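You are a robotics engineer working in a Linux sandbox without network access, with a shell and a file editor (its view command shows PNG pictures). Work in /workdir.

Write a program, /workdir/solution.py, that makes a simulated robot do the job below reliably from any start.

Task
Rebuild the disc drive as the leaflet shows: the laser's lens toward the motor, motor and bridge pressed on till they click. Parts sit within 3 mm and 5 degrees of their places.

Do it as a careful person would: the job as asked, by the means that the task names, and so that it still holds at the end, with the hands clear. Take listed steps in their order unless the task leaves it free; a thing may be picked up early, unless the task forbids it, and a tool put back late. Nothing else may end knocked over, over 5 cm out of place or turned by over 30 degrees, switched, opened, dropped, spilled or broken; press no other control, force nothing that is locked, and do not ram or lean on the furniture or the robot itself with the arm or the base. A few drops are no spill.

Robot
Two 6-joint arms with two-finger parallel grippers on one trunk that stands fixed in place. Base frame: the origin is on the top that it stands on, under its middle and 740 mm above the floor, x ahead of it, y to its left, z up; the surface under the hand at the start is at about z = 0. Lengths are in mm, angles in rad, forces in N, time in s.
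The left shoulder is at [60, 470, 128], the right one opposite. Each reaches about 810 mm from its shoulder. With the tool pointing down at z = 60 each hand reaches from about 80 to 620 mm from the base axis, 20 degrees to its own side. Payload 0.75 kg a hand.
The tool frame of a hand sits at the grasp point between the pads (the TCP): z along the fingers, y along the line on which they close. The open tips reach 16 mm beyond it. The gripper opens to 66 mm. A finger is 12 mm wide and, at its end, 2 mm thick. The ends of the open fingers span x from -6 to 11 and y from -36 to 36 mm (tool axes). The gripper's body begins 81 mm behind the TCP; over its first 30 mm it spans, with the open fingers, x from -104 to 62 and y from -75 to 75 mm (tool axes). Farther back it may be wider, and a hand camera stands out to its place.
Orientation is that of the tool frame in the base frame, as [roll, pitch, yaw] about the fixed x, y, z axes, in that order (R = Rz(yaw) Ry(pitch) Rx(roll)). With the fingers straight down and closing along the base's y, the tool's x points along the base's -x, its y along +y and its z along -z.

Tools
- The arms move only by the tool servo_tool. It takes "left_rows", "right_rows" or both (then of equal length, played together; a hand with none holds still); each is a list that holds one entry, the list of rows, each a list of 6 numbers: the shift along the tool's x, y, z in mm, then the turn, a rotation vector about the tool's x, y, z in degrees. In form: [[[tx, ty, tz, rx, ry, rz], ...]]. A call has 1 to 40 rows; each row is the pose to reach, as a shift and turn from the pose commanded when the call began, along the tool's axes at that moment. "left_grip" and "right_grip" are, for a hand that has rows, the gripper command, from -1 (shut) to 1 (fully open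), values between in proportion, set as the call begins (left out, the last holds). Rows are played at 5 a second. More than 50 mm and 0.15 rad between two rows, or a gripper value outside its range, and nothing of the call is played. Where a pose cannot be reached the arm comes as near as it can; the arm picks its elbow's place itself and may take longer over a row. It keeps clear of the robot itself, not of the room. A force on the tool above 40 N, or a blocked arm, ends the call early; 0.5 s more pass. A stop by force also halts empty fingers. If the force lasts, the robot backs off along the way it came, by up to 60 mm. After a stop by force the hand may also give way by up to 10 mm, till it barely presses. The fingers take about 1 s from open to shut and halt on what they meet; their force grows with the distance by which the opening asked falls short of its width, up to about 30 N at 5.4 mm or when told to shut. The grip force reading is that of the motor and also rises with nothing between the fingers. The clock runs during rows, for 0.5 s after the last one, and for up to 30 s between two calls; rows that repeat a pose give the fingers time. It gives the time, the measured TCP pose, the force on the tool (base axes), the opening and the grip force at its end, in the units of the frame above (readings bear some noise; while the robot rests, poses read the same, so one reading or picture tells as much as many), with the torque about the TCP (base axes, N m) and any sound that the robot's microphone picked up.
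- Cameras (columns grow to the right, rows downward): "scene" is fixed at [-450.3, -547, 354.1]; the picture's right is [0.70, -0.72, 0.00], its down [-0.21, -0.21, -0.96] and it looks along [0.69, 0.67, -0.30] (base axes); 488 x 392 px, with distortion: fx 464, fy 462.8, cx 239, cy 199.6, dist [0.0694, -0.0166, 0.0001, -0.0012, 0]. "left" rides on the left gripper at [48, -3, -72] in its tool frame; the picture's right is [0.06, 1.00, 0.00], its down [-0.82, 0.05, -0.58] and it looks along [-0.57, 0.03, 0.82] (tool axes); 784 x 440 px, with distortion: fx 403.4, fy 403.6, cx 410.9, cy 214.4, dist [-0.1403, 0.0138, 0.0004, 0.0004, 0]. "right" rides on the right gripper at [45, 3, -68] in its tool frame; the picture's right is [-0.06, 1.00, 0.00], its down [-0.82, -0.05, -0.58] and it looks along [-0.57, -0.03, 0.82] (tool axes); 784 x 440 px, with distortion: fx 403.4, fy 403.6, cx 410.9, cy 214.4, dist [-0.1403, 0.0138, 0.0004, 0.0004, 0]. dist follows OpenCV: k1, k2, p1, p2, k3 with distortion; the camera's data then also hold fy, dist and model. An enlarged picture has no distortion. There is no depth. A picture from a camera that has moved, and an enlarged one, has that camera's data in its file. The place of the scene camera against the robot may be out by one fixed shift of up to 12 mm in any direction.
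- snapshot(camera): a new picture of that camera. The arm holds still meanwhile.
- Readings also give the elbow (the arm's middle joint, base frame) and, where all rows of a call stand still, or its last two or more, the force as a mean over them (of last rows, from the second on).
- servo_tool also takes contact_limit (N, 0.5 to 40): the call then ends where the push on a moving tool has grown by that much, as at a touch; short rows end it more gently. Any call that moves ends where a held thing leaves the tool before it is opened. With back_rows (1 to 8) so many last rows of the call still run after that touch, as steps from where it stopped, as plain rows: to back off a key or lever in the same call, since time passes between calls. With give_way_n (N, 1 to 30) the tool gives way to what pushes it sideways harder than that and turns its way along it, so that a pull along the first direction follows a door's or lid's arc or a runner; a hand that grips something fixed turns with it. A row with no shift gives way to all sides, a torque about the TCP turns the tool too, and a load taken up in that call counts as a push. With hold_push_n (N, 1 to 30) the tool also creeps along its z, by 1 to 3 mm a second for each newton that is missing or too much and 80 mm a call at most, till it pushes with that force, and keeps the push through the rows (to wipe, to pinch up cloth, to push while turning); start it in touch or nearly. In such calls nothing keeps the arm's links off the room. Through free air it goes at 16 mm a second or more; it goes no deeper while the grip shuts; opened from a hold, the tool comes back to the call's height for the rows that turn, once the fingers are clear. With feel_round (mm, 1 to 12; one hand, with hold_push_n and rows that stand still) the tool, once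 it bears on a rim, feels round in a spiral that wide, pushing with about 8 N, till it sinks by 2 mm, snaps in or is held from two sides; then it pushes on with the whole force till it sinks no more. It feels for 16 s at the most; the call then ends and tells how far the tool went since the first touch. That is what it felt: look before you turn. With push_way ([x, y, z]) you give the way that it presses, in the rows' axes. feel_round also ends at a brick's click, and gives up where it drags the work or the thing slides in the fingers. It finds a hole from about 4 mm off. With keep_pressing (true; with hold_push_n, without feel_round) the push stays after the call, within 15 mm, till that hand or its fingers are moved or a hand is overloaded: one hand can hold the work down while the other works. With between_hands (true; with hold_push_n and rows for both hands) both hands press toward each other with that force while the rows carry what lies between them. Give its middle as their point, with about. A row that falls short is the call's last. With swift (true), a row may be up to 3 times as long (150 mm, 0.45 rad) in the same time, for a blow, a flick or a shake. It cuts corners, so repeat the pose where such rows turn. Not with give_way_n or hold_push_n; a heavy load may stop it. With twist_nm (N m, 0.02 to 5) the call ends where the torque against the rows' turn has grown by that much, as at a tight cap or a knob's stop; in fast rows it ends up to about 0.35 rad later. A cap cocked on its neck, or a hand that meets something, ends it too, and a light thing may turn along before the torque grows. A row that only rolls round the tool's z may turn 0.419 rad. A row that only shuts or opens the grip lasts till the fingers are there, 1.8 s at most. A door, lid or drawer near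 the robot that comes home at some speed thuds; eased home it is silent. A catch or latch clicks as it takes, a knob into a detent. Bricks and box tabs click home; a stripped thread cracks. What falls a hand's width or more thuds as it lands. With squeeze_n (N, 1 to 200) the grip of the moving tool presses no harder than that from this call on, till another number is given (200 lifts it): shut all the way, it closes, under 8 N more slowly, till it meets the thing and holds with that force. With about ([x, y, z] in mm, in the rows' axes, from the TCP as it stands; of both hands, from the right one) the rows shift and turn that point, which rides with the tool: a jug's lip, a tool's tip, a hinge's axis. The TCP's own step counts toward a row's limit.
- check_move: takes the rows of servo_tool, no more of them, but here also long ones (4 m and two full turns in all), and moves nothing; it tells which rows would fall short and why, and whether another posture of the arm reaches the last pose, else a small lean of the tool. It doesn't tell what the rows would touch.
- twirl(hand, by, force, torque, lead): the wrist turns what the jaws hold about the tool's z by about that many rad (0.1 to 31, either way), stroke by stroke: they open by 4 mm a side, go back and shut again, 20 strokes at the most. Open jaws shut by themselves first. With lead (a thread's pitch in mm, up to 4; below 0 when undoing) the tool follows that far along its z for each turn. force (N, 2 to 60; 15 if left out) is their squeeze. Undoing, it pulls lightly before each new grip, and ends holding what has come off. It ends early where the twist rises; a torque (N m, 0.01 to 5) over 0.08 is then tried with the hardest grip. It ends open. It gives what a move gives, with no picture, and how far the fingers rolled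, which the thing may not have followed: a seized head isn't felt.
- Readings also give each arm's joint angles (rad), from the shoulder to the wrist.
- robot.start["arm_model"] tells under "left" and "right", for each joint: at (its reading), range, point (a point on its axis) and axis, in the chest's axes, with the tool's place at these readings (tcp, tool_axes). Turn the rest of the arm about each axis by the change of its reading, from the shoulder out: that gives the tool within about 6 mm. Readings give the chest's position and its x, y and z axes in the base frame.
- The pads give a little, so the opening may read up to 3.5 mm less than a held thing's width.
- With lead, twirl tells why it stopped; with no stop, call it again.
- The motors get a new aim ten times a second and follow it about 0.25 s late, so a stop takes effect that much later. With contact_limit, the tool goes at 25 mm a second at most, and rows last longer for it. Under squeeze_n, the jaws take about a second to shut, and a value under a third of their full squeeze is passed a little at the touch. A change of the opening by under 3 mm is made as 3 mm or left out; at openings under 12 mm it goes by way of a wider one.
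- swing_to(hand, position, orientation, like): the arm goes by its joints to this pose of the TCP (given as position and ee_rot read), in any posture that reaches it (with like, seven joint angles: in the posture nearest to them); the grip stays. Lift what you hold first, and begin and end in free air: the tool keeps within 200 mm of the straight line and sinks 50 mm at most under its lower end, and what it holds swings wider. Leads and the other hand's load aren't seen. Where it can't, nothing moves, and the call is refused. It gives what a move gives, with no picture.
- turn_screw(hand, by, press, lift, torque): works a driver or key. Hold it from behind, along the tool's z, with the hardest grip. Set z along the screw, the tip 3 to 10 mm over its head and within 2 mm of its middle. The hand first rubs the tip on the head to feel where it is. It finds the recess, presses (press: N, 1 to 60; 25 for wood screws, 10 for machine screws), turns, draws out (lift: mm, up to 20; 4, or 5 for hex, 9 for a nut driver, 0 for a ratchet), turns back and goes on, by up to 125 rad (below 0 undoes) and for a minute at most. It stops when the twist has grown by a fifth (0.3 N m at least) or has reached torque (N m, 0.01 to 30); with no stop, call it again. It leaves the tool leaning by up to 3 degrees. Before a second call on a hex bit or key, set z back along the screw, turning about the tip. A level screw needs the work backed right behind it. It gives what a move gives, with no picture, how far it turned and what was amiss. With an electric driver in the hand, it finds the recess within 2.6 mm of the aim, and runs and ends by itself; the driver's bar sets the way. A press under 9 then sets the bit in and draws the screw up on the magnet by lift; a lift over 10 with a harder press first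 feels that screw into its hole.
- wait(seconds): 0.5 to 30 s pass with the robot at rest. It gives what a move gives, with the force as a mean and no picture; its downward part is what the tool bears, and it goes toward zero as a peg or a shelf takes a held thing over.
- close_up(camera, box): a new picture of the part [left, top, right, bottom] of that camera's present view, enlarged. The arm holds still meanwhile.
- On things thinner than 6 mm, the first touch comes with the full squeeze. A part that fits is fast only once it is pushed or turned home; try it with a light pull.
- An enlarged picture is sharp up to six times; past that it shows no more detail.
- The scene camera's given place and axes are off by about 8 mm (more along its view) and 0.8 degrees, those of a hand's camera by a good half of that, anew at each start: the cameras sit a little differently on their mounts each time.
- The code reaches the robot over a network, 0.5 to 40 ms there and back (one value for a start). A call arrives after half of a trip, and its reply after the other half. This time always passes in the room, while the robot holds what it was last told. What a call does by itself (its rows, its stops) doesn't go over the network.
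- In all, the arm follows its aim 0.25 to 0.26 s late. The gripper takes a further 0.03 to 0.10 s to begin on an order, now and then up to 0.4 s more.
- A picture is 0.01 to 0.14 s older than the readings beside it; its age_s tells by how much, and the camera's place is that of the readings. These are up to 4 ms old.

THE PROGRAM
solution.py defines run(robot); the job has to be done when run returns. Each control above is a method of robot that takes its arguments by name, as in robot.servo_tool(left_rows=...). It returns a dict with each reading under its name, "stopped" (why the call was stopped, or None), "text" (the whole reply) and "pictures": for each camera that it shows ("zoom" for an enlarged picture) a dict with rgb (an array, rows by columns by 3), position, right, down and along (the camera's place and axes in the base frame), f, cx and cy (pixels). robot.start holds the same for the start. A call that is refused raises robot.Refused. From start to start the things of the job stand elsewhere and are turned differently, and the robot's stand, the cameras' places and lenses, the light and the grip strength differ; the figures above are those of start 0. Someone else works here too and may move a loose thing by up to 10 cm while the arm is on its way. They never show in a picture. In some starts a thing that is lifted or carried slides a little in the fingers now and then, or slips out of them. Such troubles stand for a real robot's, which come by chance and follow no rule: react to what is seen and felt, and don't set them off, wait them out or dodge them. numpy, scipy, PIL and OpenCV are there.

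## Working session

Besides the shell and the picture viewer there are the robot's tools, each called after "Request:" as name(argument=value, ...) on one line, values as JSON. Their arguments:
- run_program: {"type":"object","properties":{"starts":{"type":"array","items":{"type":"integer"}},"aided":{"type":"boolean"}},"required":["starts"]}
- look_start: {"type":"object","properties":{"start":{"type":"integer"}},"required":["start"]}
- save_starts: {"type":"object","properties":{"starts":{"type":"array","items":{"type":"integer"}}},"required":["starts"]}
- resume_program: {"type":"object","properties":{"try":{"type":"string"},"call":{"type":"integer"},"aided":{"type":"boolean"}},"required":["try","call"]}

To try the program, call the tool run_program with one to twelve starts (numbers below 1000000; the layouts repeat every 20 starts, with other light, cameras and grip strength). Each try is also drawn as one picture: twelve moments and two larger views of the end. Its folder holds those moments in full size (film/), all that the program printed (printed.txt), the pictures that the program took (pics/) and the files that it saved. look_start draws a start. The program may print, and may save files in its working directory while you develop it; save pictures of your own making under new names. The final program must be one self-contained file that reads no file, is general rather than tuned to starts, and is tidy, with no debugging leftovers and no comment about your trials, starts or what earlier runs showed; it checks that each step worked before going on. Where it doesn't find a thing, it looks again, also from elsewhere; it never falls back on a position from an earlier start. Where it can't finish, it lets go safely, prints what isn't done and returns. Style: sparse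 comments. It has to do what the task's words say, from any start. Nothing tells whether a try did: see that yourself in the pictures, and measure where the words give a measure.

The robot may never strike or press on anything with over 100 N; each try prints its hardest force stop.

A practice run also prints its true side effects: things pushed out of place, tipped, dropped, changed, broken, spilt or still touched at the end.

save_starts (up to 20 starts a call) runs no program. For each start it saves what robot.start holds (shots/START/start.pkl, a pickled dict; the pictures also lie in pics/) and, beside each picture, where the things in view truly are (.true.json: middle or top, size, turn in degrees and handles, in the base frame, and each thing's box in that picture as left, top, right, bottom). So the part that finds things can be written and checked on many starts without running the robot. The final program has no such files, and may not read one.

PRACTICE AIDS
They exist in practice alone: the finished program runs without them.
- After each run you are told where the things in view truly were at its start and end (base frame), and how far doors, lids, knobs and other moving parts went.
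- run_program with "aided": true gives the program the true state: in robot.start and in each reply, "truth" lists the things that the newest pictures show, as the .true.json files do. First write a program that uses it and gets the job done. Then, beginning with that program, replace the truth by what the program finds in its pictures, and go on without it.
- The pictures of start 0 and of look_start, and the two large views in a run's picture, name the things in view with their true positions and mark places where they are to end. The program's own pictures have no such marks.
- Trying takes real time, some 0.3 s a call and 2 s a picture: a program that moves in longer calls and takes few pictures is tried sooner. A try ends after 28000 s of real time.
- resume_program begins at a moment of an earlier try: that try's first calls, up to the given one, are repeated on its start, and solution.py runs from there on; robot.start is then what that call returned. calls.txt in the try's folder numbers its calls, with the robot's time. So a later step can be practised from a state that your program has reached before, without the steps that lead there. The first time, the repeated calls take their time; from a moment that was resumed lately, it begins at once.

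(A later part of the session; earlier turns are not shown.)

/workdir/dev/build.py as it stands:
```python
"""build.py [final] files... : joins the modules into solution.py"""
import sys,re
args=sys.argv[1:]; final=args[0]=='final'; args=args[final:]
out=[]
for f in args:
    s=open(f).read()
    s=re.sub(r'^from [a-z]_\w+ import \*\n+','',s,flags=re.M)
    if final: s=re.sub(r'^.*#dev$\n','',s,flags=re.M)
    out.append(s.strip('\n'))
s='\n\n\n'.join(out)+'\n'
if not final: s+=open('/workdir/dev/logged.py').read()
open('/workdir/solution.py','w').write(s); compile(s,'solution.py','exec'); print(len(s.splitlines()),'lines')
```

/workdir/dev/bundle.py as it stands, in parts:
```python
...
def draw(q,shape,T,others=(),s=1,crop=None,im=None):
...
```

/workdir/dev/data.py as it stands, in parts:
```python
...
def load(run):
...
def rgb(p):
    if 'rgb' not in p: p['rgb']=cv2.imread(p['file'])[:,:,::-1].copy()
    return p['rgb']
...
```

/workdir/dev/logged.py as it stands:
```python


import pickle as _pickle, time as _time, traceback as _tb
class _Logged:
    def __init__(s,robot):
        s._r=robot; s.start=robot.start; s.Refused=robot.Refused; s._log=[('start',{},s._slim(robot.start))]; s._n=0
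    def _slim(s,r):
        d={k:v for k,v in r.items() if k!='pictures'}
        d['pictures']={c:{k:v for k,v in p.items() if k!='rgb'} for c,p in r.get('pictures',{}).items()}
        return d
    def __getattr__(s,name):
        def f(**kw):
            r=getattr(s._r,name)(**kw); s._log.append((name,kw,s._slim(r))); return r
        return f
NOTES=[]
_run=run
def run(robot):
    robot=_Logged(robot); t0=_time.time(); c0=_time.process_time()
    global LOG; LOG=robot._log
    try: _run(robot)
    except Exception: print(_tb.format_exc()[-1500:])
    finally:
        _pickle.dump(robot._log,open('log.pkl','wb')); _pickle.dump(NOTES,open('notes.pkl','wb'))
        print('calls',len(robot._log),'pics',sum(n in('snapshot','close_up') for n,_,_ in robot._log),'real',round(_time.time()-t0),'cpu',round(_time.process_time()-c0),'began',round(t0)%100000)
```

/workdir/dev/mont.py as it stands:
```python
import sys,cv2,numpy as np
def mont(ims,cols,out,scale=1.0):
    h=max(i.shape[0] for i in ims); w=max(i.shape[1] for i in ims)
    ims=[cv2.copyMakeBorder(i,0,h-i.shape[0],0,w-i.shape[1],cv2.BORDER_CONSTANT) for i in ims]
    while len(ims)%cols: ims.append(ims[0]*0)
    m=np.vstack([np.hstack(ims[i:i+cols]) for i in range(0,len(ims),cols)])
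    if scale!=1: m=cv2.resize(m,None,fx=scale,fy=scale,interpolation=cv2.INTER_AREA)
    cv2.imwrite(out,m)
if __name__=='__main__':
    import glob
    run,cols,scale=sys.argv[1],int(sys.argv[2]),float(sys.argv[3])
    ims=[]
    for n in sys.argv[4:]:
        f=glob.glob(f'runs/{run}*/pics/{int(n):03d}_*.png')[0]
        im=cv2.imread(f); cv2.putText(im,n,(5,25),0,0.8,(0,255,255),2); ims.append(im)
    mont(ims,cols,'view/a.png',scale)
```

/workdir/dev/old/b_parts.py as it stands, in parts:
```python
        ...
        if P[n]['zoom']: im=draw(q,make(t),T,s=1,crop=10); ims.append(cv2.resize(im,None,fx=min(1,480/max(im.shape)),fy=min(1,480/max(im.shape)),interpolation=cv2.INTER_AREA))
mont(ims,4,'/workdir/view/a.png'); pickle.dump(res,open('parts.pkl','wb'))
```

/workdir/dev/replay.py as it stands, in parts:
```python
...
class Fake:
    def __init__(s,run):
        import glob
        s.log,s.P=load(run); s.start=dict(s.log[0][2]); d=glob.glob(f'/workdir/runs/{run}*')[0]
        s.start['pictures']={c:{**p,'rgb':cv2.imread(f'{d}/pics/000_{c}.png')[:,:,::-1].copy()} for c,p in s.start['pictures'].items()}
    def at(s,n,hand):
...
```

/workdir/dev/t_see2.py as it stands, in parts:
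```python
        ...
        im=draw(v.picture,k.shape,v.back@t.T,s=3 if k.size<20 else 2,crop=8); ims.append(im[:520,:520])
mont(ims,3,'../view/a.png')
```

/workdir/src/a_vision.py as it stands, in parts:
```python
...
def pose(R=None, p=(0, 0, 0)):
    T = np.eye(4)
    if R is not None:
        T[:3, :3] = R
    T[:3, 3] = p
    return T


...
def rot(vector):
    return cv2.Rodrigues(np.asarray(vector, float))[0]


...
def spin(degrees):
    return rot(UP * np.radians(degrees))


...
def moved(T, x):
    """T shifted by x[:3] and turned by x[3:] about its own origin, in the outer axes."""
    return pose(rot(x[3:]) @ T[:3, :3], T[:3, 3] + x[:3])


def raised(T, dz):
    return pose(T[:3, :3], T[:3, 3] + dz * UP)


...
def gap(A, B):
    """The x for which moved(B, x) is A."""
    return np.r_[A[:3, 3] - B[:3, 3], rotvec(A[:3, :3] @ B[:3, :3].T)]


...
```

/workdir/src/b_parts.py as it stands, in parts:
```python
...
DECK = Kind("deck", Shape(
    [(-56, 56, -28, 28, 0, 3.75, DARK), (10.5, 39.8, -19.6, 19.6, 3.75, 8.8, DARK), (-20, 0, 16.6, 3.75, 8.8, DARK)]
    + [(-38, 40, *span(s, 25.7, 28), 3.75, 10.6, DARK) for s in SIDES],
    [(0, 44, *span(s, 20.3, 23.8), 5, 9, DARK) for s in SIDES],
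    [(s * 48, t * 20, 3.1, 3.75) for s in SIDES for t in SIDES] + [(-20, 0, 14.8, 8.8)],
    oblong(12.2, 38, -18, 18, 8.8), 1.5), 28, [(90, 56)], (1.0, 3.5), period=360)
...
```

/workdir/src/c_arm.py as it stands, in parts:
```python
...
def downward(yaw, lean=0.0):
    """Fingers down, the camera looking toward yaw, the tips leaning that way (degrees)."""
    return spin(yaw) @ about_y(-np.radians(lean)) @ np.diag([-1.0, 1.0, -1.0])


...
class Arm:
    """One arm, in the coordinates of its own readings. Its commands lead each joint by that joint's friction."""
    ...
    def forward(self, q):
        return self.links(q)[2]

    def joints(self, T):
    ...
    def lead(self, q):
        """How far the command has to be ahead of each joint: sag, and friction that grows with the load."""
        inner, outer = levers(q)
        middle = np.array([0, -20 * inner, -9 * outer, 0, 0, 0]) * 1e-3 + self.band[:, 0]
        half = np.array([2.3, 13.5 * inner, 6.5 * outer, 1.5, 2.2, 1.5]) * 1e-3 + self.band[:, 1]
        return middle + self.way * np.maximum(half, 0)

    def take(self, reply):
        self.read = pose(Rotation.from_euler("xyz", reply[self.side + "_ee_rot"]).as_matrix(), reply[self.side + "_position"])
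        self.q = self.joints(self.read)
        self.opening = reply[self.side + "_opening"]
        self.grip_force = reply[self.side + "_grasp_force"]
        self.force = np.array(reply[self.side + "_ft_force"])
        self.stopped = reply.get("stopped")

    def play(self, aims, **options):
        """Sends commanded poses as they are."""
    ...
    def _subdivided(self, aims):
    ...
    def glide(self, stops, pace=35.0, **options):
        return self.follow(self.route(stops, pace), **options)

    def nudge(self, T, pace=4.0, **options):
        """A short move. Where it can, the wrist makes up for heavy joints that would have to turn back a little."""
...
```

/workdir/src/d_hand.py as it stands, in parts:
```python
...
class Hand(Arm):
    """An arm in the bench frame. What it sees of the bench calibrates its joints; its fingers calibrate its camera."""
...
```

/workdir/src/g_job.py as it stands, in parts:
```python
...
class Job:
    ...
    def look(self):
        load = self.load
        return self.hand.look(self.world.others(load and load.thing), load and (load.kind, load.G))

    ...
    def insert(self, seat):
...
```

```bash
cd /workdir && grep  "line up\|lower\|trouble\|inspect\|verify" runs/009_start4/printed.txt | cut -c1-125 | sed -n 8,10p;  grep  "line up\|lower\|trouble\|inspect\|verify" runs/009_start4/printed.txt | cut -c1-125 | sed -n 27,130p
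```

```text
53 lower to 12.7 left [1.1 3.1 4.1] force [ 1.9  3.9 10.2] None 
54 lower to -2.0 left [ 0.7  5.5 14. ] force [-2.6 -5.5 14. ] None 
55 lowered [-0.   0.4 17.3] turn 30.0
114 line up [-2.3 -1.4 27.3] turn 1.8
118 line up [ 0.5  1.5 26.3] turn 1.1
122 line up [ 0.4  1.  25.1] turn 0.6
126 line up [ 1.  -0.5 25.4] turn 0.4
130 line up [ 0.8  0.1 25.9] turn 0.2
131 lower to 12.7 left [-0.6  1.5  4.4] force [0.  1.3 8.1] None 
132 lower to -2.0 left [-0.6  1.5 11.8] force [-2.6 -4.7 18.8] None 
133 lowered [-0.8 -2.  17. ] turn 7.8
135 line up [-0.1 -1.9 28. ] turn 7.3
139 line up [ 1.1 -1.7 17.3] turn 10.7
143 line up [-2.6  6.3 35. ] turn 1.8
147 line up [ 0.5  2.7 25.7] turn 0.4
151 line up [ 0.2 -0.1 24.6] turn 0.2
152 lower to 12.7 left [-0.   2.3  6.7] force [ 0.5  0.2 13.9] None 
154 line up [ 0.2  0.1 29.5] turn 6.6
158 line up [ 0.5  1.5 28.5] turn 0.9
162 line up [-0.  -0.6 23.4] turn 0.5
163 lower to 12.7 left [0.3 1.7 5.9] force [-0.6 -1.1 14.4] None 
165 line up [ 0.7  0.2 28.9] turn 4.7
169 line up [ 0.7  1.9 25.2] turn 0.7
173 line up [ 0.1  0.6 25.2] turn 0.5
174 lower to 12.7 left [0.6 0.  5.7] force [-2.4 -6.6 11.9] None 
trouble: the damper would not go in
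182 inspect damper [   9.2 -169.2    9.6] yaw 174.5 tilt 1.5 q 0.65 (e 0.72 c 0.81) moved [-0.1 -0.2  0. ]
184 inspect damper [ -99.8 -328.6    8.1] yaw -0.1 tilt 1.3 q 0.76 (e 0.83 c 0.84) moved [-0.1 -0.1 -0.3]
194 line up [-21.2  -1.7  14.7] turn 2.2
198 line up [-1.1 -4.3 25.5] turn 0.9
202 line up [-0.2 -0.  26.3] turn 2.1
203 lower to 12.7 left [-4.7  3.5  5.8] force [-2.3 -6.3  9.2] None 
205 line up [ 1.3 -0.8 28.6] turn 0.4
209 line up [-1.1 -3.5 24.8] turn 0.4
213 line up [ 0.3  2.4 24.3] turn 0.8
217 line up [-2.8  0.5 26.5] turn 0.6
221 line up [-1.1 -0.5 23.1] turn 1.0
225 line up [ 0.5 -0.5 23. ] turn 0.7
226 lower to 12.7 left [ 0.1 -0.   0.3] force [-0.2  1.1  1.8] None 
227 lower to -2.0 left [ 0.1 -0.4  1.3] force [0.3 1.9 6.9] None 
228 lowered [ 0.4 -0.3  0.1] turn 4.3
232 verify damper [-47.8  41.7  11.2] yaw 0.0 tilt 1.3 q 0.80 (e 0.91 c 0.76) off [ 0.2 -0.3 -0.1]
234 inspect damper [   9.3 -169.7    9. ] yaw -176.4 tilt 1.6 q 0.67 (e 0.74 c 0.82) moved [ 0.1 -0.4 -0.6]
244 line up [-5.9  0.5 19.5] turn 2.1
248 line up [ 0.6 -0.9 26. ] turn 1.2
252 line up [ 1.1 -0.1 26.2] turn 0.1
256 line up [ 0.6  0.4 25.8] turn 0.5
257 lower to 12.7 left [-0.2 -0.2 -2.5] force [-0.6  0.7  3.4] None 
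258 lower to -2.0 left [ 0.1 -0.3  0.5] force [-0.4  1.8 13.1] None 
259 lowered [-0.2  0.2 -0.2] turn 2.0
263 verify damper [47.6  1.7 12.4] yaw -0.0 tilt 1.0 q 0.79 (e 0.92 c 0.74) off [-0.4 -0.3  1.1]
265 inspect damper [ -34.3 -212.1    9.6] yaw 173.9 tilt 1.5 q 0.68 (e 0.75 c 0.82) moved [-0.6 -0.3  1.5]
275 line up [-6.3  2.1 19.3] turn 0.9
279 line up [ 1.1 -1.1 24. ] turn 0.7
283 line up [-0.8  1.3 27.2] turn 0.3
287 line up [ 0.6  2.  23. ] turn 0.3
291 line up [-0.2  1.3 27.4] turn 0.2
295 line up [-0.5 -1.  24.9] turn 0.2
296 lower to 12.7 left [-0.  -0.7 -2.4] force [1.1 1.2 3.4] None 
297 lower to -2.0 left [-0.1 -0.9  0.2] force [0.8 2.7 9.2] None 
298 lowered [-0.3 -0.4 -0.2] turn 1.4
302 verify damper [-48.2   1.5  11.5] yaw 0.0 tilt 1.1 q 0.80 (e 0.93 c 0.75) off [-0.2 -0.5  0.2]
304 inspect small gear [ 140.3 -299.1   14.6] yaw 0.0 tilt 0.0 q 0.00 (e 0.00 c 0.00) moved [0.  0.  8.5]
trouble: the small gear is not where it was seen
308 inspect small gear [  61.4 -256.6   10.1] yaw 13.4 tilt 0.2 q 0.73 (e 0.84 c 0.77) moved [-0.2 -0.1  1.6]
317 line up [-4.9 -2.3 14. ] turn 1.0
321 line up [-0.6 -2.  14.4] turn 0.5
325 line up [ 0.1  0.6 18.1] turn 0.2
326 lower to 6 left [-0.8 -0.6 -1.4] force [1.1 1.4 3.4] None 
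327 lower to -2.0 left [-0.6 -0.9  1.6] force [-0.5  1.  11.7] None 
328 lowered [-0.4 -0.3  0.2] turn 0.6
332 verify small gear [-15.9 -46.5  11.8] yaw 5.6 tilt 0.2 q 0.73 (e 0.84 c 0.76) off [-0.4 -0.5  0.5]
334 inspect large gear [  81.  -200.2   10. ] yaw 7.5 tilt 0.4 q 0.82 (e 0.96 c 0.74) moved [ 1.3  0.6 -1.3]
343 line up [-4.1 -4.  14.3] turn 1.1
346 line up [ 0.1  0.4 18.4] turn 0.2
347 lower to 6 left [-0.9 -0.8 -0.4] force [1.4 3.  3.2] None 
348 lower to -2.0 left [-1.1 -0.9  1.7] force [-1.2  1.1  7.9] None 
349 lowered [-0.4 -0.6  0. ] turn 0.3
353 verify large gear [-46.4 -46.6  11.3] yaw 5.1 tilt 0.6 q 0.47 (e 0.92 c 0.26) off [-0.4 -0.6 -0. ]
356 inspect deck [-26.9 232.6  15.2] yaw 180.0 tilt 1.6 q 0.16 (e 0.25 c 0.44) moved [24.  -0.1 -0.7]
trouble: the deck is not where it was seen
366 inspect deck [-44.7 231.2  19. ] yaw 0.0 tilt 8.4 q 0.26 (e 0.43 c 0.41) moved [ 5.5 -0.2  2.1]
trouble: the deck is not where it was seen
394 inspect deck [-47.7 232.3  10.8] yaw -0.3 tilt 1.1 q 0.40 (e 0.66 c 0.36) moved [ 1.4  7.7 -4.6]
400 line up [ 2.9  1.6 21. ] turn 1.1
404 line up [-0.9  0.  12.5] turn 0.5
408 line up [ 0.  -0.1 13.1] turn 0.4
409 lower to -2.0 left [ 0.8 -0.   6.9] force [ 1.6 -2.4 14.6] None 
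410 lowered [-1.5 -0.3  5.1] turn 0.7
414 verify deck [-0.6 22.2 26.1] yaw 0.1 tilt 1.1 q 0.26 (e 0.64 c 0.17) off [-0.6  0.2  2.9]
415 inspect deck [20.6 13.3 16.3] yaw 165.9 tilt 0.1 q 0.09 (e 0.16 c 0.34) moved [ 22.   -8.3 -11.9]
trouble: the deck does not sit right
trouble: the arm was stopped on its way
```

```bash
cd /workdir && cat > dev/cm.py <<'E'
"""cm.py RUN cols scale [x0,y0,x1,y1] calls... : pictures by call number"""
import sys; sys.path.insert(0,'/workdir/dev')
from data import *
from mont import mont
run,cols,scale=sys.argv[1],int(sys.argv[2]),float(sys.argv[3]); a=sys.argv[4:]
box=list(map(int,a.pop(0).split(','))) if ',' in a[0] else [0,0,784,440]
log,P=load(run); C={p['call']:p for p in P.values()}; ims=[]
for n in a:
    im=cv2.imread(C[int(n)]['file'])[box[1]:box[3],box[0]:box[2]]
    im=cv2.resize((255*(im/255.)**0.8).astype(np.uint8),None,fx=scale,fy=scale,interpolation=cv2.INTER_CUBIC if scale>1 else cv2.INTER_AREA)
    cv2.putText(im,n,(5,20),0,0.6,(0,255,255),2); ims.append(im)
mont(ims,cols,'/workdir/view/a.png')
E
python3 dev/cm.py 009_start1 2 1 152 162 175 177 181 80
```

```text
(no output)
```

View /workdir/view/a.png

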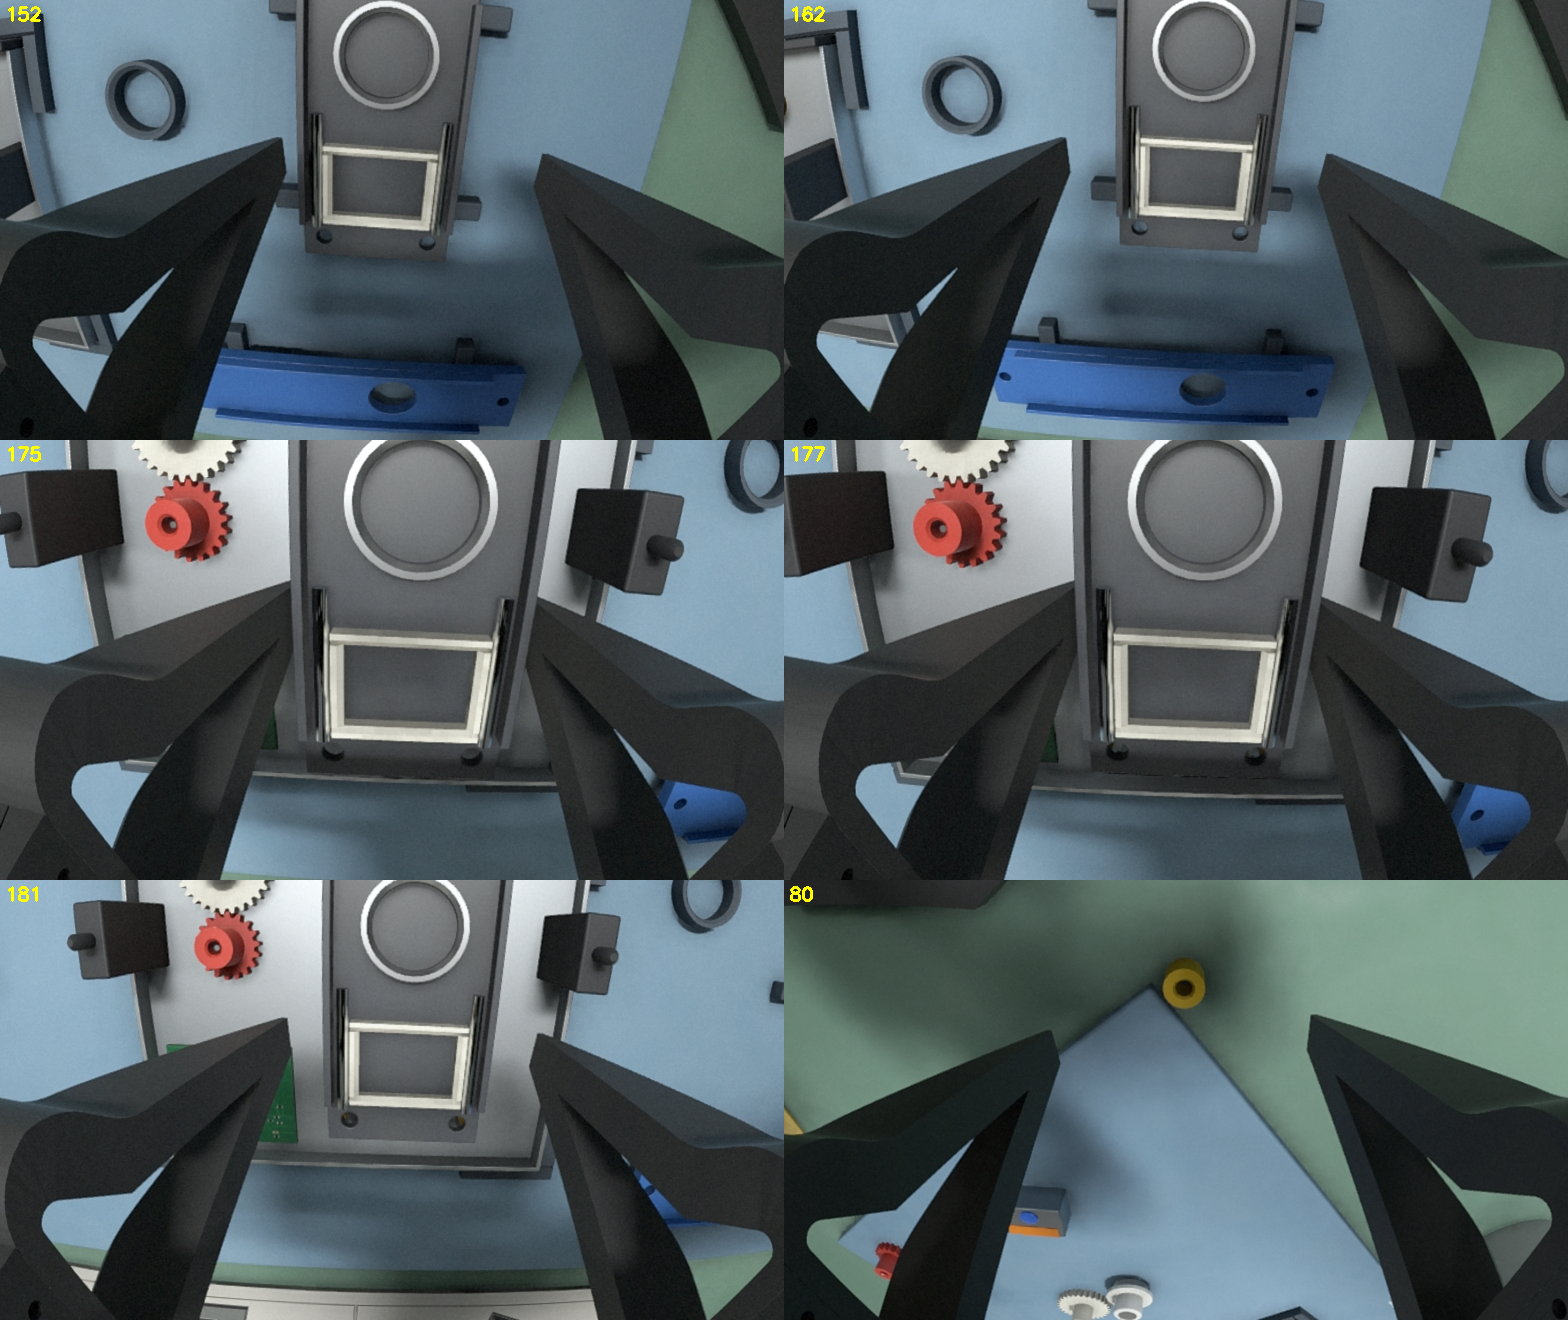

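```bash
cd /workdir/dev && cat > trace.py <<'E'
from bundle import *
from c_arm import *
import pickle,sys
run,side,a0,a1=sys.argv[1],sys.argv[2],int(sys.argv[3]),int(sys.argv[4])
import glob
d=glob.glob(f'/workdir/runs/{run}*')[0]
log=pickle.load(open(d+'/log.pkl','rb'))
pr={}
for l in open(d+'/printed.txt'):
    w=l.split(' ',1)
    if w[0].isdigit(): pr.setdefault(int(w[0]),[]).append(w[1].strip())
class R: start=log[0][2]
a=Arm(R,side); cmd=a.command; np.set_printoptions(precision=1)
for i,(n,kw,r) in enumerate(log):
    if n=='servo_tool' and side+'_rows' in kw:
        row=np.array(kw[side+'_rows'][0][-1]); c0=cmd; cmd=cmd@pose(rot(np.radians(row[3:])),row[:3]); q0=a.q; p0=a.read[:3,3]; a.take(r)
        if a0<=i<=a1: print(i,'dcmd',(a.joints(cmd)-a.joints(c0))*1e3,'dq',(a.q-q0)*1e3,'lag',(a.joints(cmd)-a.q)*1e3,'dp',a.read[:3,3]-p0)
        if r['stopped']: cmd=a.read.copy()
    if a0<=i<=a1:
        for l in pr.get(i,[]):
            if l.startswith(('bench','line','lower')): print('     ',l[:80])
print(a.q)
E
python3 trace.py 009_start4 right 30 54
```

```text
30 dcmd [ -2.8 -46.9 -27.6   0.1  46.5  -0.5] dq [ -0.1 -30.2 -11.   -7.4  36.9  10.8] lag [ -1.8 -18.6 -16.7   2.6   9.7  -0.5] dp [ 0.  -0.3 12.6]
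31 dcmd [  50.   568.2 -963.  -160.9  380.2  692. ] dq [  46.5  554.6 -981.8 -159.9  395.3  692.5] lag [ 1.7 -4.9  2.   1.6 -5.4 -1. ] dp [ 95.2 175.5  22.6]
      bench right 4.7 0.72 545 [-0.8  0.6 -0.4]
      line up [-1.5  1.6 29.9] turn 1.7
33 dcmd [ -8.6 -46.2  54.7  -2.4 -65.4  -5.4] dq [ -6.  -15.1  49.7  -0.3 -60.1  -5.8] lag [ -1.  -36.    7.   -0.5 -10.6  -0.6] dp [ 2.7 -2.1 -5.5]
34 dcmd [ 7.2 -3.4  2.5 -1.6 -2.8  0.2] dq [  5.5  -5.7   7.2  -5.  -10.1   1.5] lag [  0.7 -33.6   2.3   2.8  -3.3  -1.8] dp [-1.8  1.4  1.3]
35 dcmd [-4.2 -0.8  1.4  1.9 12.4 -0.5] dq [-2.5 -1.9  2.9  2.7  6.8 -4.2] lag [ -1.  -32.5   0.9   2.    2.3   1.9] dp [-0.1 -2.2 -0.2]
      bench right 3.8 0.79 487 [-0.4  0.1  0. ]
      line up [-0.3 -1.3 25.2] turn 0.5
37 dcmd [ -3.3  -0.1   2.5   9.8 -18.5  -8.9] dq [-2.5 -1.   1.   7.3 -0.2 -3.8] lag [ -1.9 -31.6   2.3   4.5 -16.1  -3.3] dp [ 0.  -0.2  0.2]
38 dcmd [-0.3 -2.8  1.   1.2 -4.  -0.7] dq [-1.6  0.  -0.6  1.  -4.4 -1.6] lag [ -0.6 -34.4   3.9   4.7 -15.6  -2.4] dp [1.1 0.6 0.4]
39 dcmd [-0.5  0.  -0.6  3.6 -0.8 -2.2] dq [  0.2  -0.5   1.3   2.5 -14.8  -0. ] lag [ -1.3 -33.9   2.    5.8  -1.6  -4.5] dp [0.7 2.5 0.5]
      bench right 3.5 0.74 527 [ 0.2 -0.1 -0.1]
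      line up [ 1.8  1.8 26.8] turn 1.0
41 dcmd [ 5.2  1.  -2.6 -7.2 16.3  6. ] dq [ 0.9 -0.4 -0.7 -4.6 18.9  3.7] lag [  3.  -32.6   0.2   3.3  -4.1  -2.3] dp [-1.3 -3.2 -0.4]
42 dcmd [  0.8  34.7 -24.7   2.   -8.   -0.2] dq [  2.1   6.1 -11.8  -0.7  -6.    1.2] lag [  1.8  -4.  -12.8   6.   -6.2  -3.7] dp [0.9 4.  0.8]
43 dcmd [ 0.4  2.7 -1.1 -3.5 14.2  1.3] dq [ 0.   7.  -9.6 -0.5 13.1  1.5] lag [ 2.1 -8.3 -4.3  3.  -5.1 -3.8] dp [-0.1 -0.4 -1.3]
      bench right 3.3 0.75 517 [-0.1  0.1  0. ]
      line up [ 0.9  2.1 25.8] turn 0.1
45 dcmd [ -1.1 -32.1  21.    2.5 -12.6  -2.8] dq [  0.5  -5.2  13.3   0.3 -11.2  -1.3] lag [  0.4 -35.2   3.4   5.3  -6.5  -5.3] dp [-0.8 -0.8 -1. ]
46 dcmd [-3.5 -0.3  0.3  3.5  7.3 -1.5] dq [-0.3 -1.5  1.5  5.   1.5 -0.7] lag [ -2.7 -33.9   2.3   3.8  -0.7  -6.1] dp [-0.9 -0.2  0.3]
47 dcmd [-1.2 -0.7  1.5 -1.8 -8.5 -0.6] dq [-0.6  0.6 -1.6  0.6 -2.2 -2.7] lag [ -3.3 -35.2   5.3   1.4  -7.   -4. ] dp [0.6 0.6 0.3]
      bench right 3.2 0.76 505 [-0.   0.1 -0. ]
      line up [-0.1  1.7 25.4] turn 0.5
49 dcmd [-0.3  1.1 -2.  -2.1 10.3  0.8] dq [ 0.2 -1.4  1.3 -4.9  7.1  2. ] lag [ -3.8 -32.7   1.9   4.3  -3.8  -5.3] dp [-0.1 -1.8  0. ]
50 dcmd [ 1.1 -1.9  1.2 -2.4 -9.2  1.5] dq [-0.2  0.4 -1.6  0.4  0.2 -0.3] lag [ -2.5 -35.    4.7   1.4 -13.2  -3.5] dp [0.2 0.3 0.3]
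51 dcmd [-0.2  0.4 -1.6 -0.5  0.7  0.1] dq [ 0.  -1.5  1.9  0.7 -2.3 -0.1] lag [ -2.7 -33.2   1.3   0.3 -10.2  -3.3] dp [-0.1  0.1  0.3]
      bench right 3.1 0.77 504 [-0.1  0.1  0.4]
      line up [-0.1  0.5 25.5] turn 0.7
53 dcmd [  6.1  37.8  28.2  -8.7 -42.4   2.5] dq [  0.7  11.6  11.5  -1.9 -38.5  -2.2] lag [  2.7  -7.   18.   -6.5 -14.1   1.4] dp [ 1.5  3.1 -8.6]
      lower to 12.7 left [1.1 3.1 4.1] force [ 1.9  3.9 10.2] None
54 dcmd [ -0.   17.7  19.6   1.  -37.2  -2.7] dq [  5.   -2.9  26.2  -6.9 -47.1   3.6] lag [-2.3 13.6 11.3  1.4 -4.2 -4.9] dp [-0.6  2.5 -4.8]
      lower to -2.0 left [ 0.7  5.5 14. ] force [-2.6 -5.5 14. ] None
[ 0.4 -0.6  2.   0.   1.7  0. ]
```

```bash
cd /workdir && cat > dev/t_arm2.py <<'E'
from c_arm import *
def run(robot):
    np.set_printoptions(precision=1,suppress=True,linewidth=150)
    l=Arm(robot,'left'); l.glide([pose(downward(-25),(330,340,230))])
    a=Arm(robot,'right')
    T=pose(downward(62,15),(320,20,110)); a.glide([raised(T,40),T])
    for j,roll in ((4,0),(4,3),(5,0)):
        c=a.joints(a.command); q0=a.q; out=[]
        for k in list(range(1,8))+list(range(6,-2,-1)):
            C=a.forward(c+np.eye(6)[j]*0.003*k)
            a.play([C@pose(spin(roll)),C,C] if roll else [C,C]); out.append((a.q-q0)[j]*1e3)
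        print('joint',j,'roll',roll,np.array(out))
    def approach(T,bias,roll):
        q=a.joints(T); d=q-a.joints(raised(T,9)); way=np.where(d>-1e-3,1.,-1.); d=way*np.maximum(np.abs(d),0.006)
        a.way=way; aims=[]
        a.way=-way; aims+=[a.forward(q-d+a.lead(q)+bias)]*2
        a.way=way
        for f in (1,.66,.33,0,0): aims.append(a.forward(q-f*d+a.lead(q)+bias))
        if roll:
            for k,r in ((2,3),(3,-3),(4,-1.5)): aims[k]=aims[k]@pose(spin(r))
        a.play(a._subdivided(aims)); return q-a.q
    rng=np.random.default_rng(1)
    for n,(p,yaw,lean) in enumerate([((320,20,100),62,15),((227,20,100),70,10),((230,-68,100),40,0),((345,60,100),62,20)]):
        for mode in 'ABC':
            T=pose(downward(yaw,lean),p); a.glide([raised(moved(T,np.r_[rng.normal(0,20,2),0,0,0,0]),20),raised(T,8)])
            out=[]; bias=np.zeros(6)
            for k in range(4):
                if mode=='A': a.nudge(T)
                else: bias+=approach(T,bias,mode=='C')*(1 if k==0 else 0.7)
                out.append(gap(a.read,T)[:3])
            r=a.read
            if mode=='A': a.nudge(raised(T,-7),2.5,learn=False)
            else:
                aims=[a.forward(a.joints(raised(T,-z))+a.lead(a.q)+bias) for z in (2.3,4.6,7,7)]; a.play(aims)
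            print(n,mode,*out,'down',gap(a.read,raised(T,-7))[:3])
E
python3 dev/build.py src/a_vision.py src/c_arm.py dev/t_arm2.py
```

```text
643 lines
```

Request:
run_program(starts=[4,8,1])

```text
start 4: the program ran to its end; ended at 165 s after 119 calls; force stops 0; side effects: none; picture: runs/010_start4/film.png
truly, at the start (base frame, mm): rubber damper middle [225.0, -153.0, 14.0], turned 62.0 degrees; rubber damper middle [162.0, -194.0, 14.0], turned 1.0 degrees; rubber damper middle [146.0, -275.0, 14.0], turned -154.0 degrees; rubber damper middle [175.0, -350.0, 14.0], turned 138.0 degrees; laser deck middle [225.0, 208.0, 22.0], turned -90.0 degrees; laser block middle [265.0, -316.0, 16.0], turned 33.0 degrees; large gear middle [356.0, -222.0, 17.0], turned 100.0 degrees; small gear middle [412.0, -321.0, 17.0], turned -8.0 degrees; disc clamp middle [200.0, 145.0, 19.0], turned 66.0 degrees; spindle motor middle [149.0, -156.0, 18.0], turned -54.0 degrees; clamp bridge middle [360.0, 198.0, 22.0], turned -90.0 degrees; drive leaflet middle [541.0, -65.0, 133.0], turned -91.0 degrees; drive chassis middle [275.0, -22.0, 34.0], turned -90.0 degrees; drive board middle [275.0, -22.0, 8.0], turned -90.0 degrees; yellow cloth middle [349.0, -514.0, 26.0], its own corners [[350.0, -532.0, 1.0], [341.0, -408.0, 1.0], [327.0, -593.0, 15.0], [370.0, -627.0, 1.0]], 20% lying open
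truly, at the end (base frame, mm): rubber damper middle [225.0, -153.0, 14.0], turned 62.0 degrees; rubber damper middle [162.0, -194.0, 14.0], turned 1.0 degrees; rubber damper middle [146.0, -275.0, 14.0], turned -154.0 degrees; rubber damper middle [175.0, -350.0, 14.0], turned 138.0 degrees; laser deck middle [225.0, 208.0, 22.0], turned -90.0 degrees; laser block middle [265.0, -316.0, 16.0], turned 33.0 degrees; large gear middle [356.0, -222.0, 17.0], turned 100.0 degrees; disc clamp middle [200.0, 145.0, 19.0], turned 66.0 degrees; spindle motor middle [149.0, -156.0, 18.0], turned -54.0 degrees; clamp bridge middle [360.0, 198.0, 22.0], turned -90.0 degrees; drive chassis middle [275.0, -22.0, 34.0], turned -90.0 degrees; drive board middle [275.0, -22.0, 8.0], turned -90.0 degrees; drive leaflet middle [541.0, -65.0, 133.0], turned -91.0 degrees
joint 4 roll 0 [-4.7 -1.4 -0.3 -1.7  8.8  6.5  8.8  8.   7.7  7.7  0.1 -0.2  2.6 -5.8 -5.5]
joint 4 roll 3 [ 1.2  0.8  2.7  5.9 10.4 15.9 13.7 14.2 10.1  8.5  5.3  3.1  1.3 -1.8 -2.8]
joint 5 roll 0 [ 0.   0.1  0.6  0.7  0.7  9.4  9.5  9.5  9.5  9.5  5.9  5.4 -4.1 -4.  -7.6]
0 A [-0.1 -1.6 -0.8] [ 1.4 -1.1 -0.1] [2.2 0.  0.1] [ 0.7  0.8 -0.1] down [0.1 0.2 1.6]
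0 B [-0.2  0.5  0.1] [0.1 0.5 1.1] [-0.4 -0.3 -0.5] [ 0.   0.5 -1. ] down [-0.4 -0.4  1. ]
0 C [-0.4  0.9  0.4] [-0.1 -1.3 -0.8] [-0.1  1.   0.2] [ 0.3 -0.1 -1.7] down [ 0.3 -0.1  1.5]
1 A [-1.6  0.3  0.4] [-0.8 -0.4 -1.1] [-0.8 -0.5 -1.4] [ 0.  -0.8 -1.6] down [ 1.1 -0.6 -1.7]
1 B [-0.6  0.5  0. ] [ 0.9  0.5 -0.1] [-0.2 -0.8 -0.2] [-0.1  0.6 -0.5] down [-0.1  0.6  1.4]
1 C [-0.4 -0.8 -2.9] [-0.5  1.1  3.4] [ 0.8 -0.2  0.7] [-0.4  0.4 -1.3] down [-1.1 -0.3  0.9]
2 A [-1.4  1.2 -0.3] [-1.6  0.5 -2. ] [ 0.1 -0.5 -0.2] [ 0.  -0.5 -0.2] down [-0.5  0.3 -1. ]
2 B [ 0.1 -0.6 -0.4] [0.8 0.9 0.6] [-1.7 -0.2 -0.1] [-0.4  0.4 -0.5] down [-1.5  1.8  0.7]
2 C [-0.2 -0.5 -0.5] [ 1.1 -1.2  0.3] [-0.7  1.5  0.5] [ 0.   0.2 -1.1] down [-0.9 -0.2  0.4]
3 A [ 0.9 -0.1  0.7] [ 1.  -0.9 -1.9] [-0.4 -1.4 -5.5] [-1.3 -0.7 -1.1] down [-1.4  0.2 -0.1]
3 B [ 0.9 -0.5  1.2] [-0.8  0.  -0.4] [-0.1  1.2  1. ] [-0.1 -0.8 -0.3] down [ 0.1  0.6 -0.8]
3 C [-0.2  0.1 -1.6] [1.1 0.4 1.8] [-0.6  0.5 -1.7] [0.3 0.3 3.4] down [0. 0. 1.]
calls 120 pics 0 real 232 cpu 1 began 55822

start 8: the program ran to its end; ended at 167 s after 119 calls; force stops 0; side effects: none; picture: runs/010_start8/film.png
truly, at the start (base frame, mm): rubber damper middle [312.0, -309.0, 14.0], turned -80.0 degrees; rubber damper middle [166.0, -106.0, 6.0], turned 125.0 degrees; rubber damper middle [69.0, -216.0, 6.0], turned 66.0 degrees; laser deck middle [275.0, 258.0, 22.0], turned -90.0 degrees; laser block middle [427.0, -293.0, 16.0], turned -23.0 degrees; large gear middle [430.0, -179.0, 17.0], turned -166.0 degrees; small gear middle [323.0, -243.0, 17.0], turned -144.0 degrees; disc clamp middle [302.0, 332.0, 19.0], turned 54.0 degrees; spindle motor middle [366.0, -255.0, 18.0], turned 1.0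 degrees; clamp bridge middle [410.0, 248.0, 22.0], turned -90.0 degrees; drive chassis middle [325.0, 28.0, 34.0], turned -90.0 degrees; drive board middle [325.0, 28.0, 8.0], turned -90.0 degrees; drive leaflet middle [592.0, 28.0, 133.0], turned -90.0 degrees; yellow cloth middle [399.0, -464.0, 26.0], its own corners [[400.0, -482.0, 1.0], [391.0, -358.0, 1.0], [377.0, -543.0, 15.0], [420.0, -577.0, 1.0]], 20% lying open
truly, at the end (base frame, mm): rubber damper middle [312.0, -309.0, 14.0], turned -80.0 degrees; rubber damper middle [166.0, -106.0, 6.0], turned 125.0 degrees; rubber damper middle [69.0, -216.0, 6.0], turned 66.0 degrees; laser deck middle [275.0, 258.0, 22.0], turned -90.0 degrees; laser block middle [427.0, -293.0, 16.0], turned -23.0 degrees; large gear middle [430.0, -179.0, 17.0], turned -166.0 degrees; small gear middle [323.0, -243.0, 17.0], turned -144.0 degrees; disc clamp middle [302.0, 332.0, 19.0], turned 54.0 degrees; spindle motor middle [366.0, -255.0, 18.0], turned 1.0 degrees; clamp bridge middle [410.0, 248.0, 22.0], turned -90.0 degrees; drive chassis middle [325.0, 28.0, 34.0], turned -90.0 degrees; drive board middle [325.0, 28.0, 8.0], turned -90.0 degrees; drive leaflet middle [592.0, 28.0, 133.0], turned -90.0 degrees
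joint 4 roll 0 [-1.4 -3.1 -4.3  0.8  0.3 11.9 11.9 14.6 14.6  8.   8.1  8.1  8.8 -7.3 -8.1]
joint 4 roll 3 [-0.7 -0.9  9.7  9.3 10.6 10.  24.7 22.6 19.6 12.1  9.6  6.7  7.3  1.2 -6.9]
joint 5 roll 0 [-0.1 -0.1 -0.  -0.3 -0.3  0.5 10.7 10.7 10.9  7.6  5.1  5.3  5.2 -0.1 -0.1]
0 A [0.6 0.3 1. ] [ 0.8 -0.3 -0.8] [-0.4 -0.1 -1.5] [ 0.   0.1 -1.6] down [-0.2  0.   0.5]
0 B [0.4 0.  0.3] [ 0.5  0.3 -0.3] [ 0.2 -1.4  0.1] [ 0.2  0.1 -0.4] down [-0.4  0.7  0.3]
0 C [ 0.  -0.5 -1.7] [0.6 0.4 1.4] [-0.7  0.   0.1] [0.  0.7 0.5] down [-0.2  0.   0. ]
1 A [-0.2 -0.1  0.9] [0.  0.4 0.5] [0.8 0.1 1.5] [0.8 0.2 1.4] down [-0.3 -1.  -0.8]
1 B [ 0.8 -1.2 -0.7] [-0.2  0.2  0.9] [-0.3  0.3  0. ] [ 0.4  0.4 -0.4] down [0.  0.  0.1]
1 C [ 0.2 -0.4 -0.3] [0.1 0.  0.9] [ 0.2  0.5 -0.4] [ 0.  -0.4 -1.6] down [-1.3  0.5  1.2]
2 A [-0.3 -0.6 -0.3] [-0.3 -0.7 -0.5] [-0.3 -0.8 -0.7] [-0.1 -0.9 -2.6] down [ 0.5  0.9 -0.7]
2 B [ 0.3 -0.1  0. ] [-0.3  0.2 -0.2] [ 0.2 -0.1  0.5] [ 0.9 -0.2 -0.4] down [-0.5  0.  -0.7]
2 C [ 0.6  0.2 -0.3] [-0.5 -0.5 -0.3] [0.5 0.4 0.4] [-1.1  0.2  0. ] down [-0.9  0.7  0. ]
3 A [-0.1  0.7 -0.1] [-0.9 -2.3 -4.2] [-0.1 -1.2 -4.8] [-0.1 -1.  -2.6] down [ 0.  -0.4  0.1]
3 B [ 0.5 -0.9 -1.5] [-1.   0.6 -0.8] [0.6 0.2 0.8] [0.2 0.1 0.9] down [0.2 0.4 0. ]
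3 C [ 0.1  0.1 -0.9] [ 0.1 -0.4 -3.1] [-0.4 -0.4 -1. ] [0.4 0.2 3.1] down [-0.6  0.1  0.7]
calls 120 pics 0 real 230 cpu 1 began 55822

start 1: the program ran to its end; ended at 164 s after 119 calls; force stops 0; side effects: none; picture: runs/010_start1/film.png
truly, at the start (base frame, mm): rubber damper middle [367.0, -207.0, 14.0], turned 81.0 degrees; rubber damper middle [112.0, -148.0, 14.0], turned -77.0 degrees; rubber damper middle [135.0, -212.0, 14.0], turned 90.0 degrees; rubber damper middle [65.0, -306.0, 6.0], turned -69.0 degrees; laser deck middle [175.0, 258.0, 22.0], turned -90.0 degrees; laser block middle [196.0, -259.0, 16.0], turned -40.0 degrees; large gear middle [272.0, -102.0, 17.0], turned -109.0 degrees; small gear middle [334.0, -279.0, 17.0], turned 86.0 degrees; disc clamp middle [217.0, -164.0, 19.0], turned 69.0 degrees; spindle motor middle [320.0, -225.0, 18.0], turned -60.0 degrees; clamp bridge middle [310.0, 248.0, 22.0], turned -90.0 degrees; drive leaflet middle [492.0, 28.0, 133.0], turned -90.0 degrees; drive chassis middle [225.0, 28.0, 34.0], turned -90.0 degrees; drive board middle [225.0, 28.0, 8.0], turned -90.0 degrees; yellow cloth middle [299.0, -464.0, 26.0], its own corners [[300.0, -482.0, 1.0], [291.0, -358.0, 1.0], [277.0, -543.0, 15.0], [320.0, -577.0, 1.0]], 20% lying open
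truly, at the end (base frame, mm): rubber damper middle [367.0, -207.0, 14.0], turned 81.0 degrees; rubber damper middle [112.0, -148.0, 14.0], turned -77.0 degrees; rubber damper middle [135.0, -212.0, 14.0], turned 90.0 degrees; rubber damper middle [65.0, -306.0, 6.0], turned -69.0 degrees; laser deck middle [175.0, 258.0, 22.0], turned -90.0 degrees; laser block middle [196.0, -259.0, 16.0], turned -40.0 degrees; large gear middle [272.0, -102.0, 17.0], turned -109.0 degrees; small gear middle [334.0, -279.0, 17.0], turned 86.0 degrees; disc clamp middle [217.0, -164.0, 19.0], turned 69.0 degrees; spindle motor middle [320.0, -225.0, 18.0], turned -60.0 degrees; clamp bridge middle [310.0, 248.0, 22.0], turned -90.0 degrees; drive leaflet middle [492.0, 28.0, 133.0], turned -90.0 degrees; drive chassis middle [225.0, 28.0, 34.0], turned -90.0 degrees; drive board middle [225.0, 28.0, 8.0], turned -90.0 degrees
joint 4 roll 0 [-4.6  2.5  2.   1.2  1.3  7.   6.5  5.8  6.2  9.1 -5.2 -0.2  0.3 -6.1 -5.8]
joint 4 roll 3 [-5.9 -0.8  7.5  4.9  5.5 10.7 18.1 11.   3.3  3.1  3.   3.5 -1.4 -1.1 -5.3]
joint 5 roll 0 [ 0.   0.1  7.8  7.8 15.4 15.3 15.4 15.4 15.5 15.4  8.5  8.4  8.5  2.8  3. ]
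0 A [-0.5 -0.9 -0.6] [-0.3 -1.1 -1.3] [ 0.2 -0.3 -3.3] [-0.2 -1.  -2.5] down [0.6 0.  1.5]
0 B [ 1.  -0.3  0.6] [-0.6 -0.1  0.7] [-0.1 -0.1 -0.9] [ 0.3  0.2 -0.1] down [-1.1  0.3 -0.8]
0 C [ 0.9 -0.5  0.2] [-0.6  0.2 -0.6] [0.4 0.3 1. ] [ 0.4  0.4 -0.2] down [0.  0.  0.6]
1 A [0.  0.3 0.8] [0.  0.5 0.2] [ 0.2 -0.8 -1.4] [-1.3  0.3 -2.8] down [ 1.  -0.4  1. ]
1 B [ 0.5 -0.2  0.7] [-0.6 -0.2  1.3] [-1.6  0.2 -2. ] [ 0.4  0.5 -1.7] down [0.2 0.2 1.6]
1 C [ 0.5 -0.6  0.1] [-0.2  0.1  0.7] [ 0.2 -0.1  0.5] [-0.8  0.  -1.6] down [-0.5  1.   1.6]
2 A [-0.4 -0.2 -0.3] [ 0.6 -0.3 -0.5] [ 0.4 -0.3 -0.8] [ 0.  -0.1 -1.9] down [-0.7 -0.2  0.3]
2 B [-0.2 -0.6 -0.3] [-1.1  1.  -0.9] [0.6 0.1 0.7] [ 0.2 -0.5 -0.4] down [0.4 0.  0.9]
2 C [-0.1 -0.6 -0.5] [ 1.2  0.1 -0.7] [-0.7  0.1  0.4] [-0.4  0.3 -0.4] down [-0.7 -0.2  0.3]
3 A [-0.1  0.1 -0.5] [-0.5  0.3 -2. ] [-0.6  0.4 -1.2] [-1.1 -1.7 -1. ] down [ 0.1 -1.2 -2.4]
3 B [-0.2 -0.5 -2.8] [ 1.2 -0.4  1.6] [ 0.1 -0.4 -0.2] [-0.2  0.2 -0.1] down [-0.8 -0.4 -0.9]
3 C [ 0.1 -0.8 -2. ] [-0.2  0.3  1.1] [0.2 0.1 0.4] [ 0.   0.2 -0.9] down [-0.2  0.2  0.4]
calls 120 pics 0 real 236 cpu 1 began 55822
```

```bash
cd /workdir/dev && cat > rp.py <<'E'
"""replays the Hands of a job run; gives views by call number"""
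from bundle import *
import pickle,glob,time
from g_job import *
import d_hand,e_world,os
def quiet():
    d_hand.note=lambda *a:None; e_world.note=d_hand.note
def views(run):
    """views as saved by the run itself"""
    log,P=load(run); d=glob.glob(f'/workdir/runs/{run}*')[0]; N=pickle.load(open(d+'/notes.pkl','rb'))
    return log,{p['call']:p for p in P.values()},N
class Fake:
    def __init__(s,run):
        s.log,s.P,s.N=views(run); s.start=dict(s.log[0][2]); d=glob.glob(f'/workdir/runs/{run}*')[0]
        s.start['pictures']={c:{**p,'rgb':cv2.imread(f'{d}/pics/000_{c}.png')[:,:,::-1].copy()} for c,p in s.start['pictures'].items()}
    def snapshot(s,camera):
        p=s.P[s.n]; return {'pictures':{camera:{**p,'rgb':cv2.imread(p['file'])[:,:,::-1].copy()}}}
def replay(run,calls,side=None):
    F=Fake(run); H={h:Hand(F,h) for h in('left','right')}; out={}
    for n in sorted(F.P):
        if n>max(calls): break
        h=H[F.P[n]['hand']]
        if side and h.side!=side: continue
        if n in calls or len(h.sightings)<6:
            F.n=n; h.take(F.P[n]['read']); v=h.look(); v.mount=h.mount; v.opening=h.opening
            if n in calls: out[n]=v
    return out,F
E
cat > t2.py <<'E'
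from rp import *
quiet()
V,F=replay('009_start1',[152,162,175,181],'left'); pickle.dump(V,open('v1.pkl','wb'))
T=[n for n in F.N if n[1]==175][0][3]
a=draw(V[175].picture,DECK.shape,T,s=3)[:1050,780:1750]
b=cv2.resize((255*(V[162].picture.rgb[:,:,::-1]/255.)**.7).astype(np.uint8),None,fx=4,fy=4,interpolation=cv2.INTER_CUBIC)[:1050,1250:2050]
cv2.imwrite('../view/a.png',np.hstack([a,b]))
E
python3 t2.py
```

```text
(no output)
```

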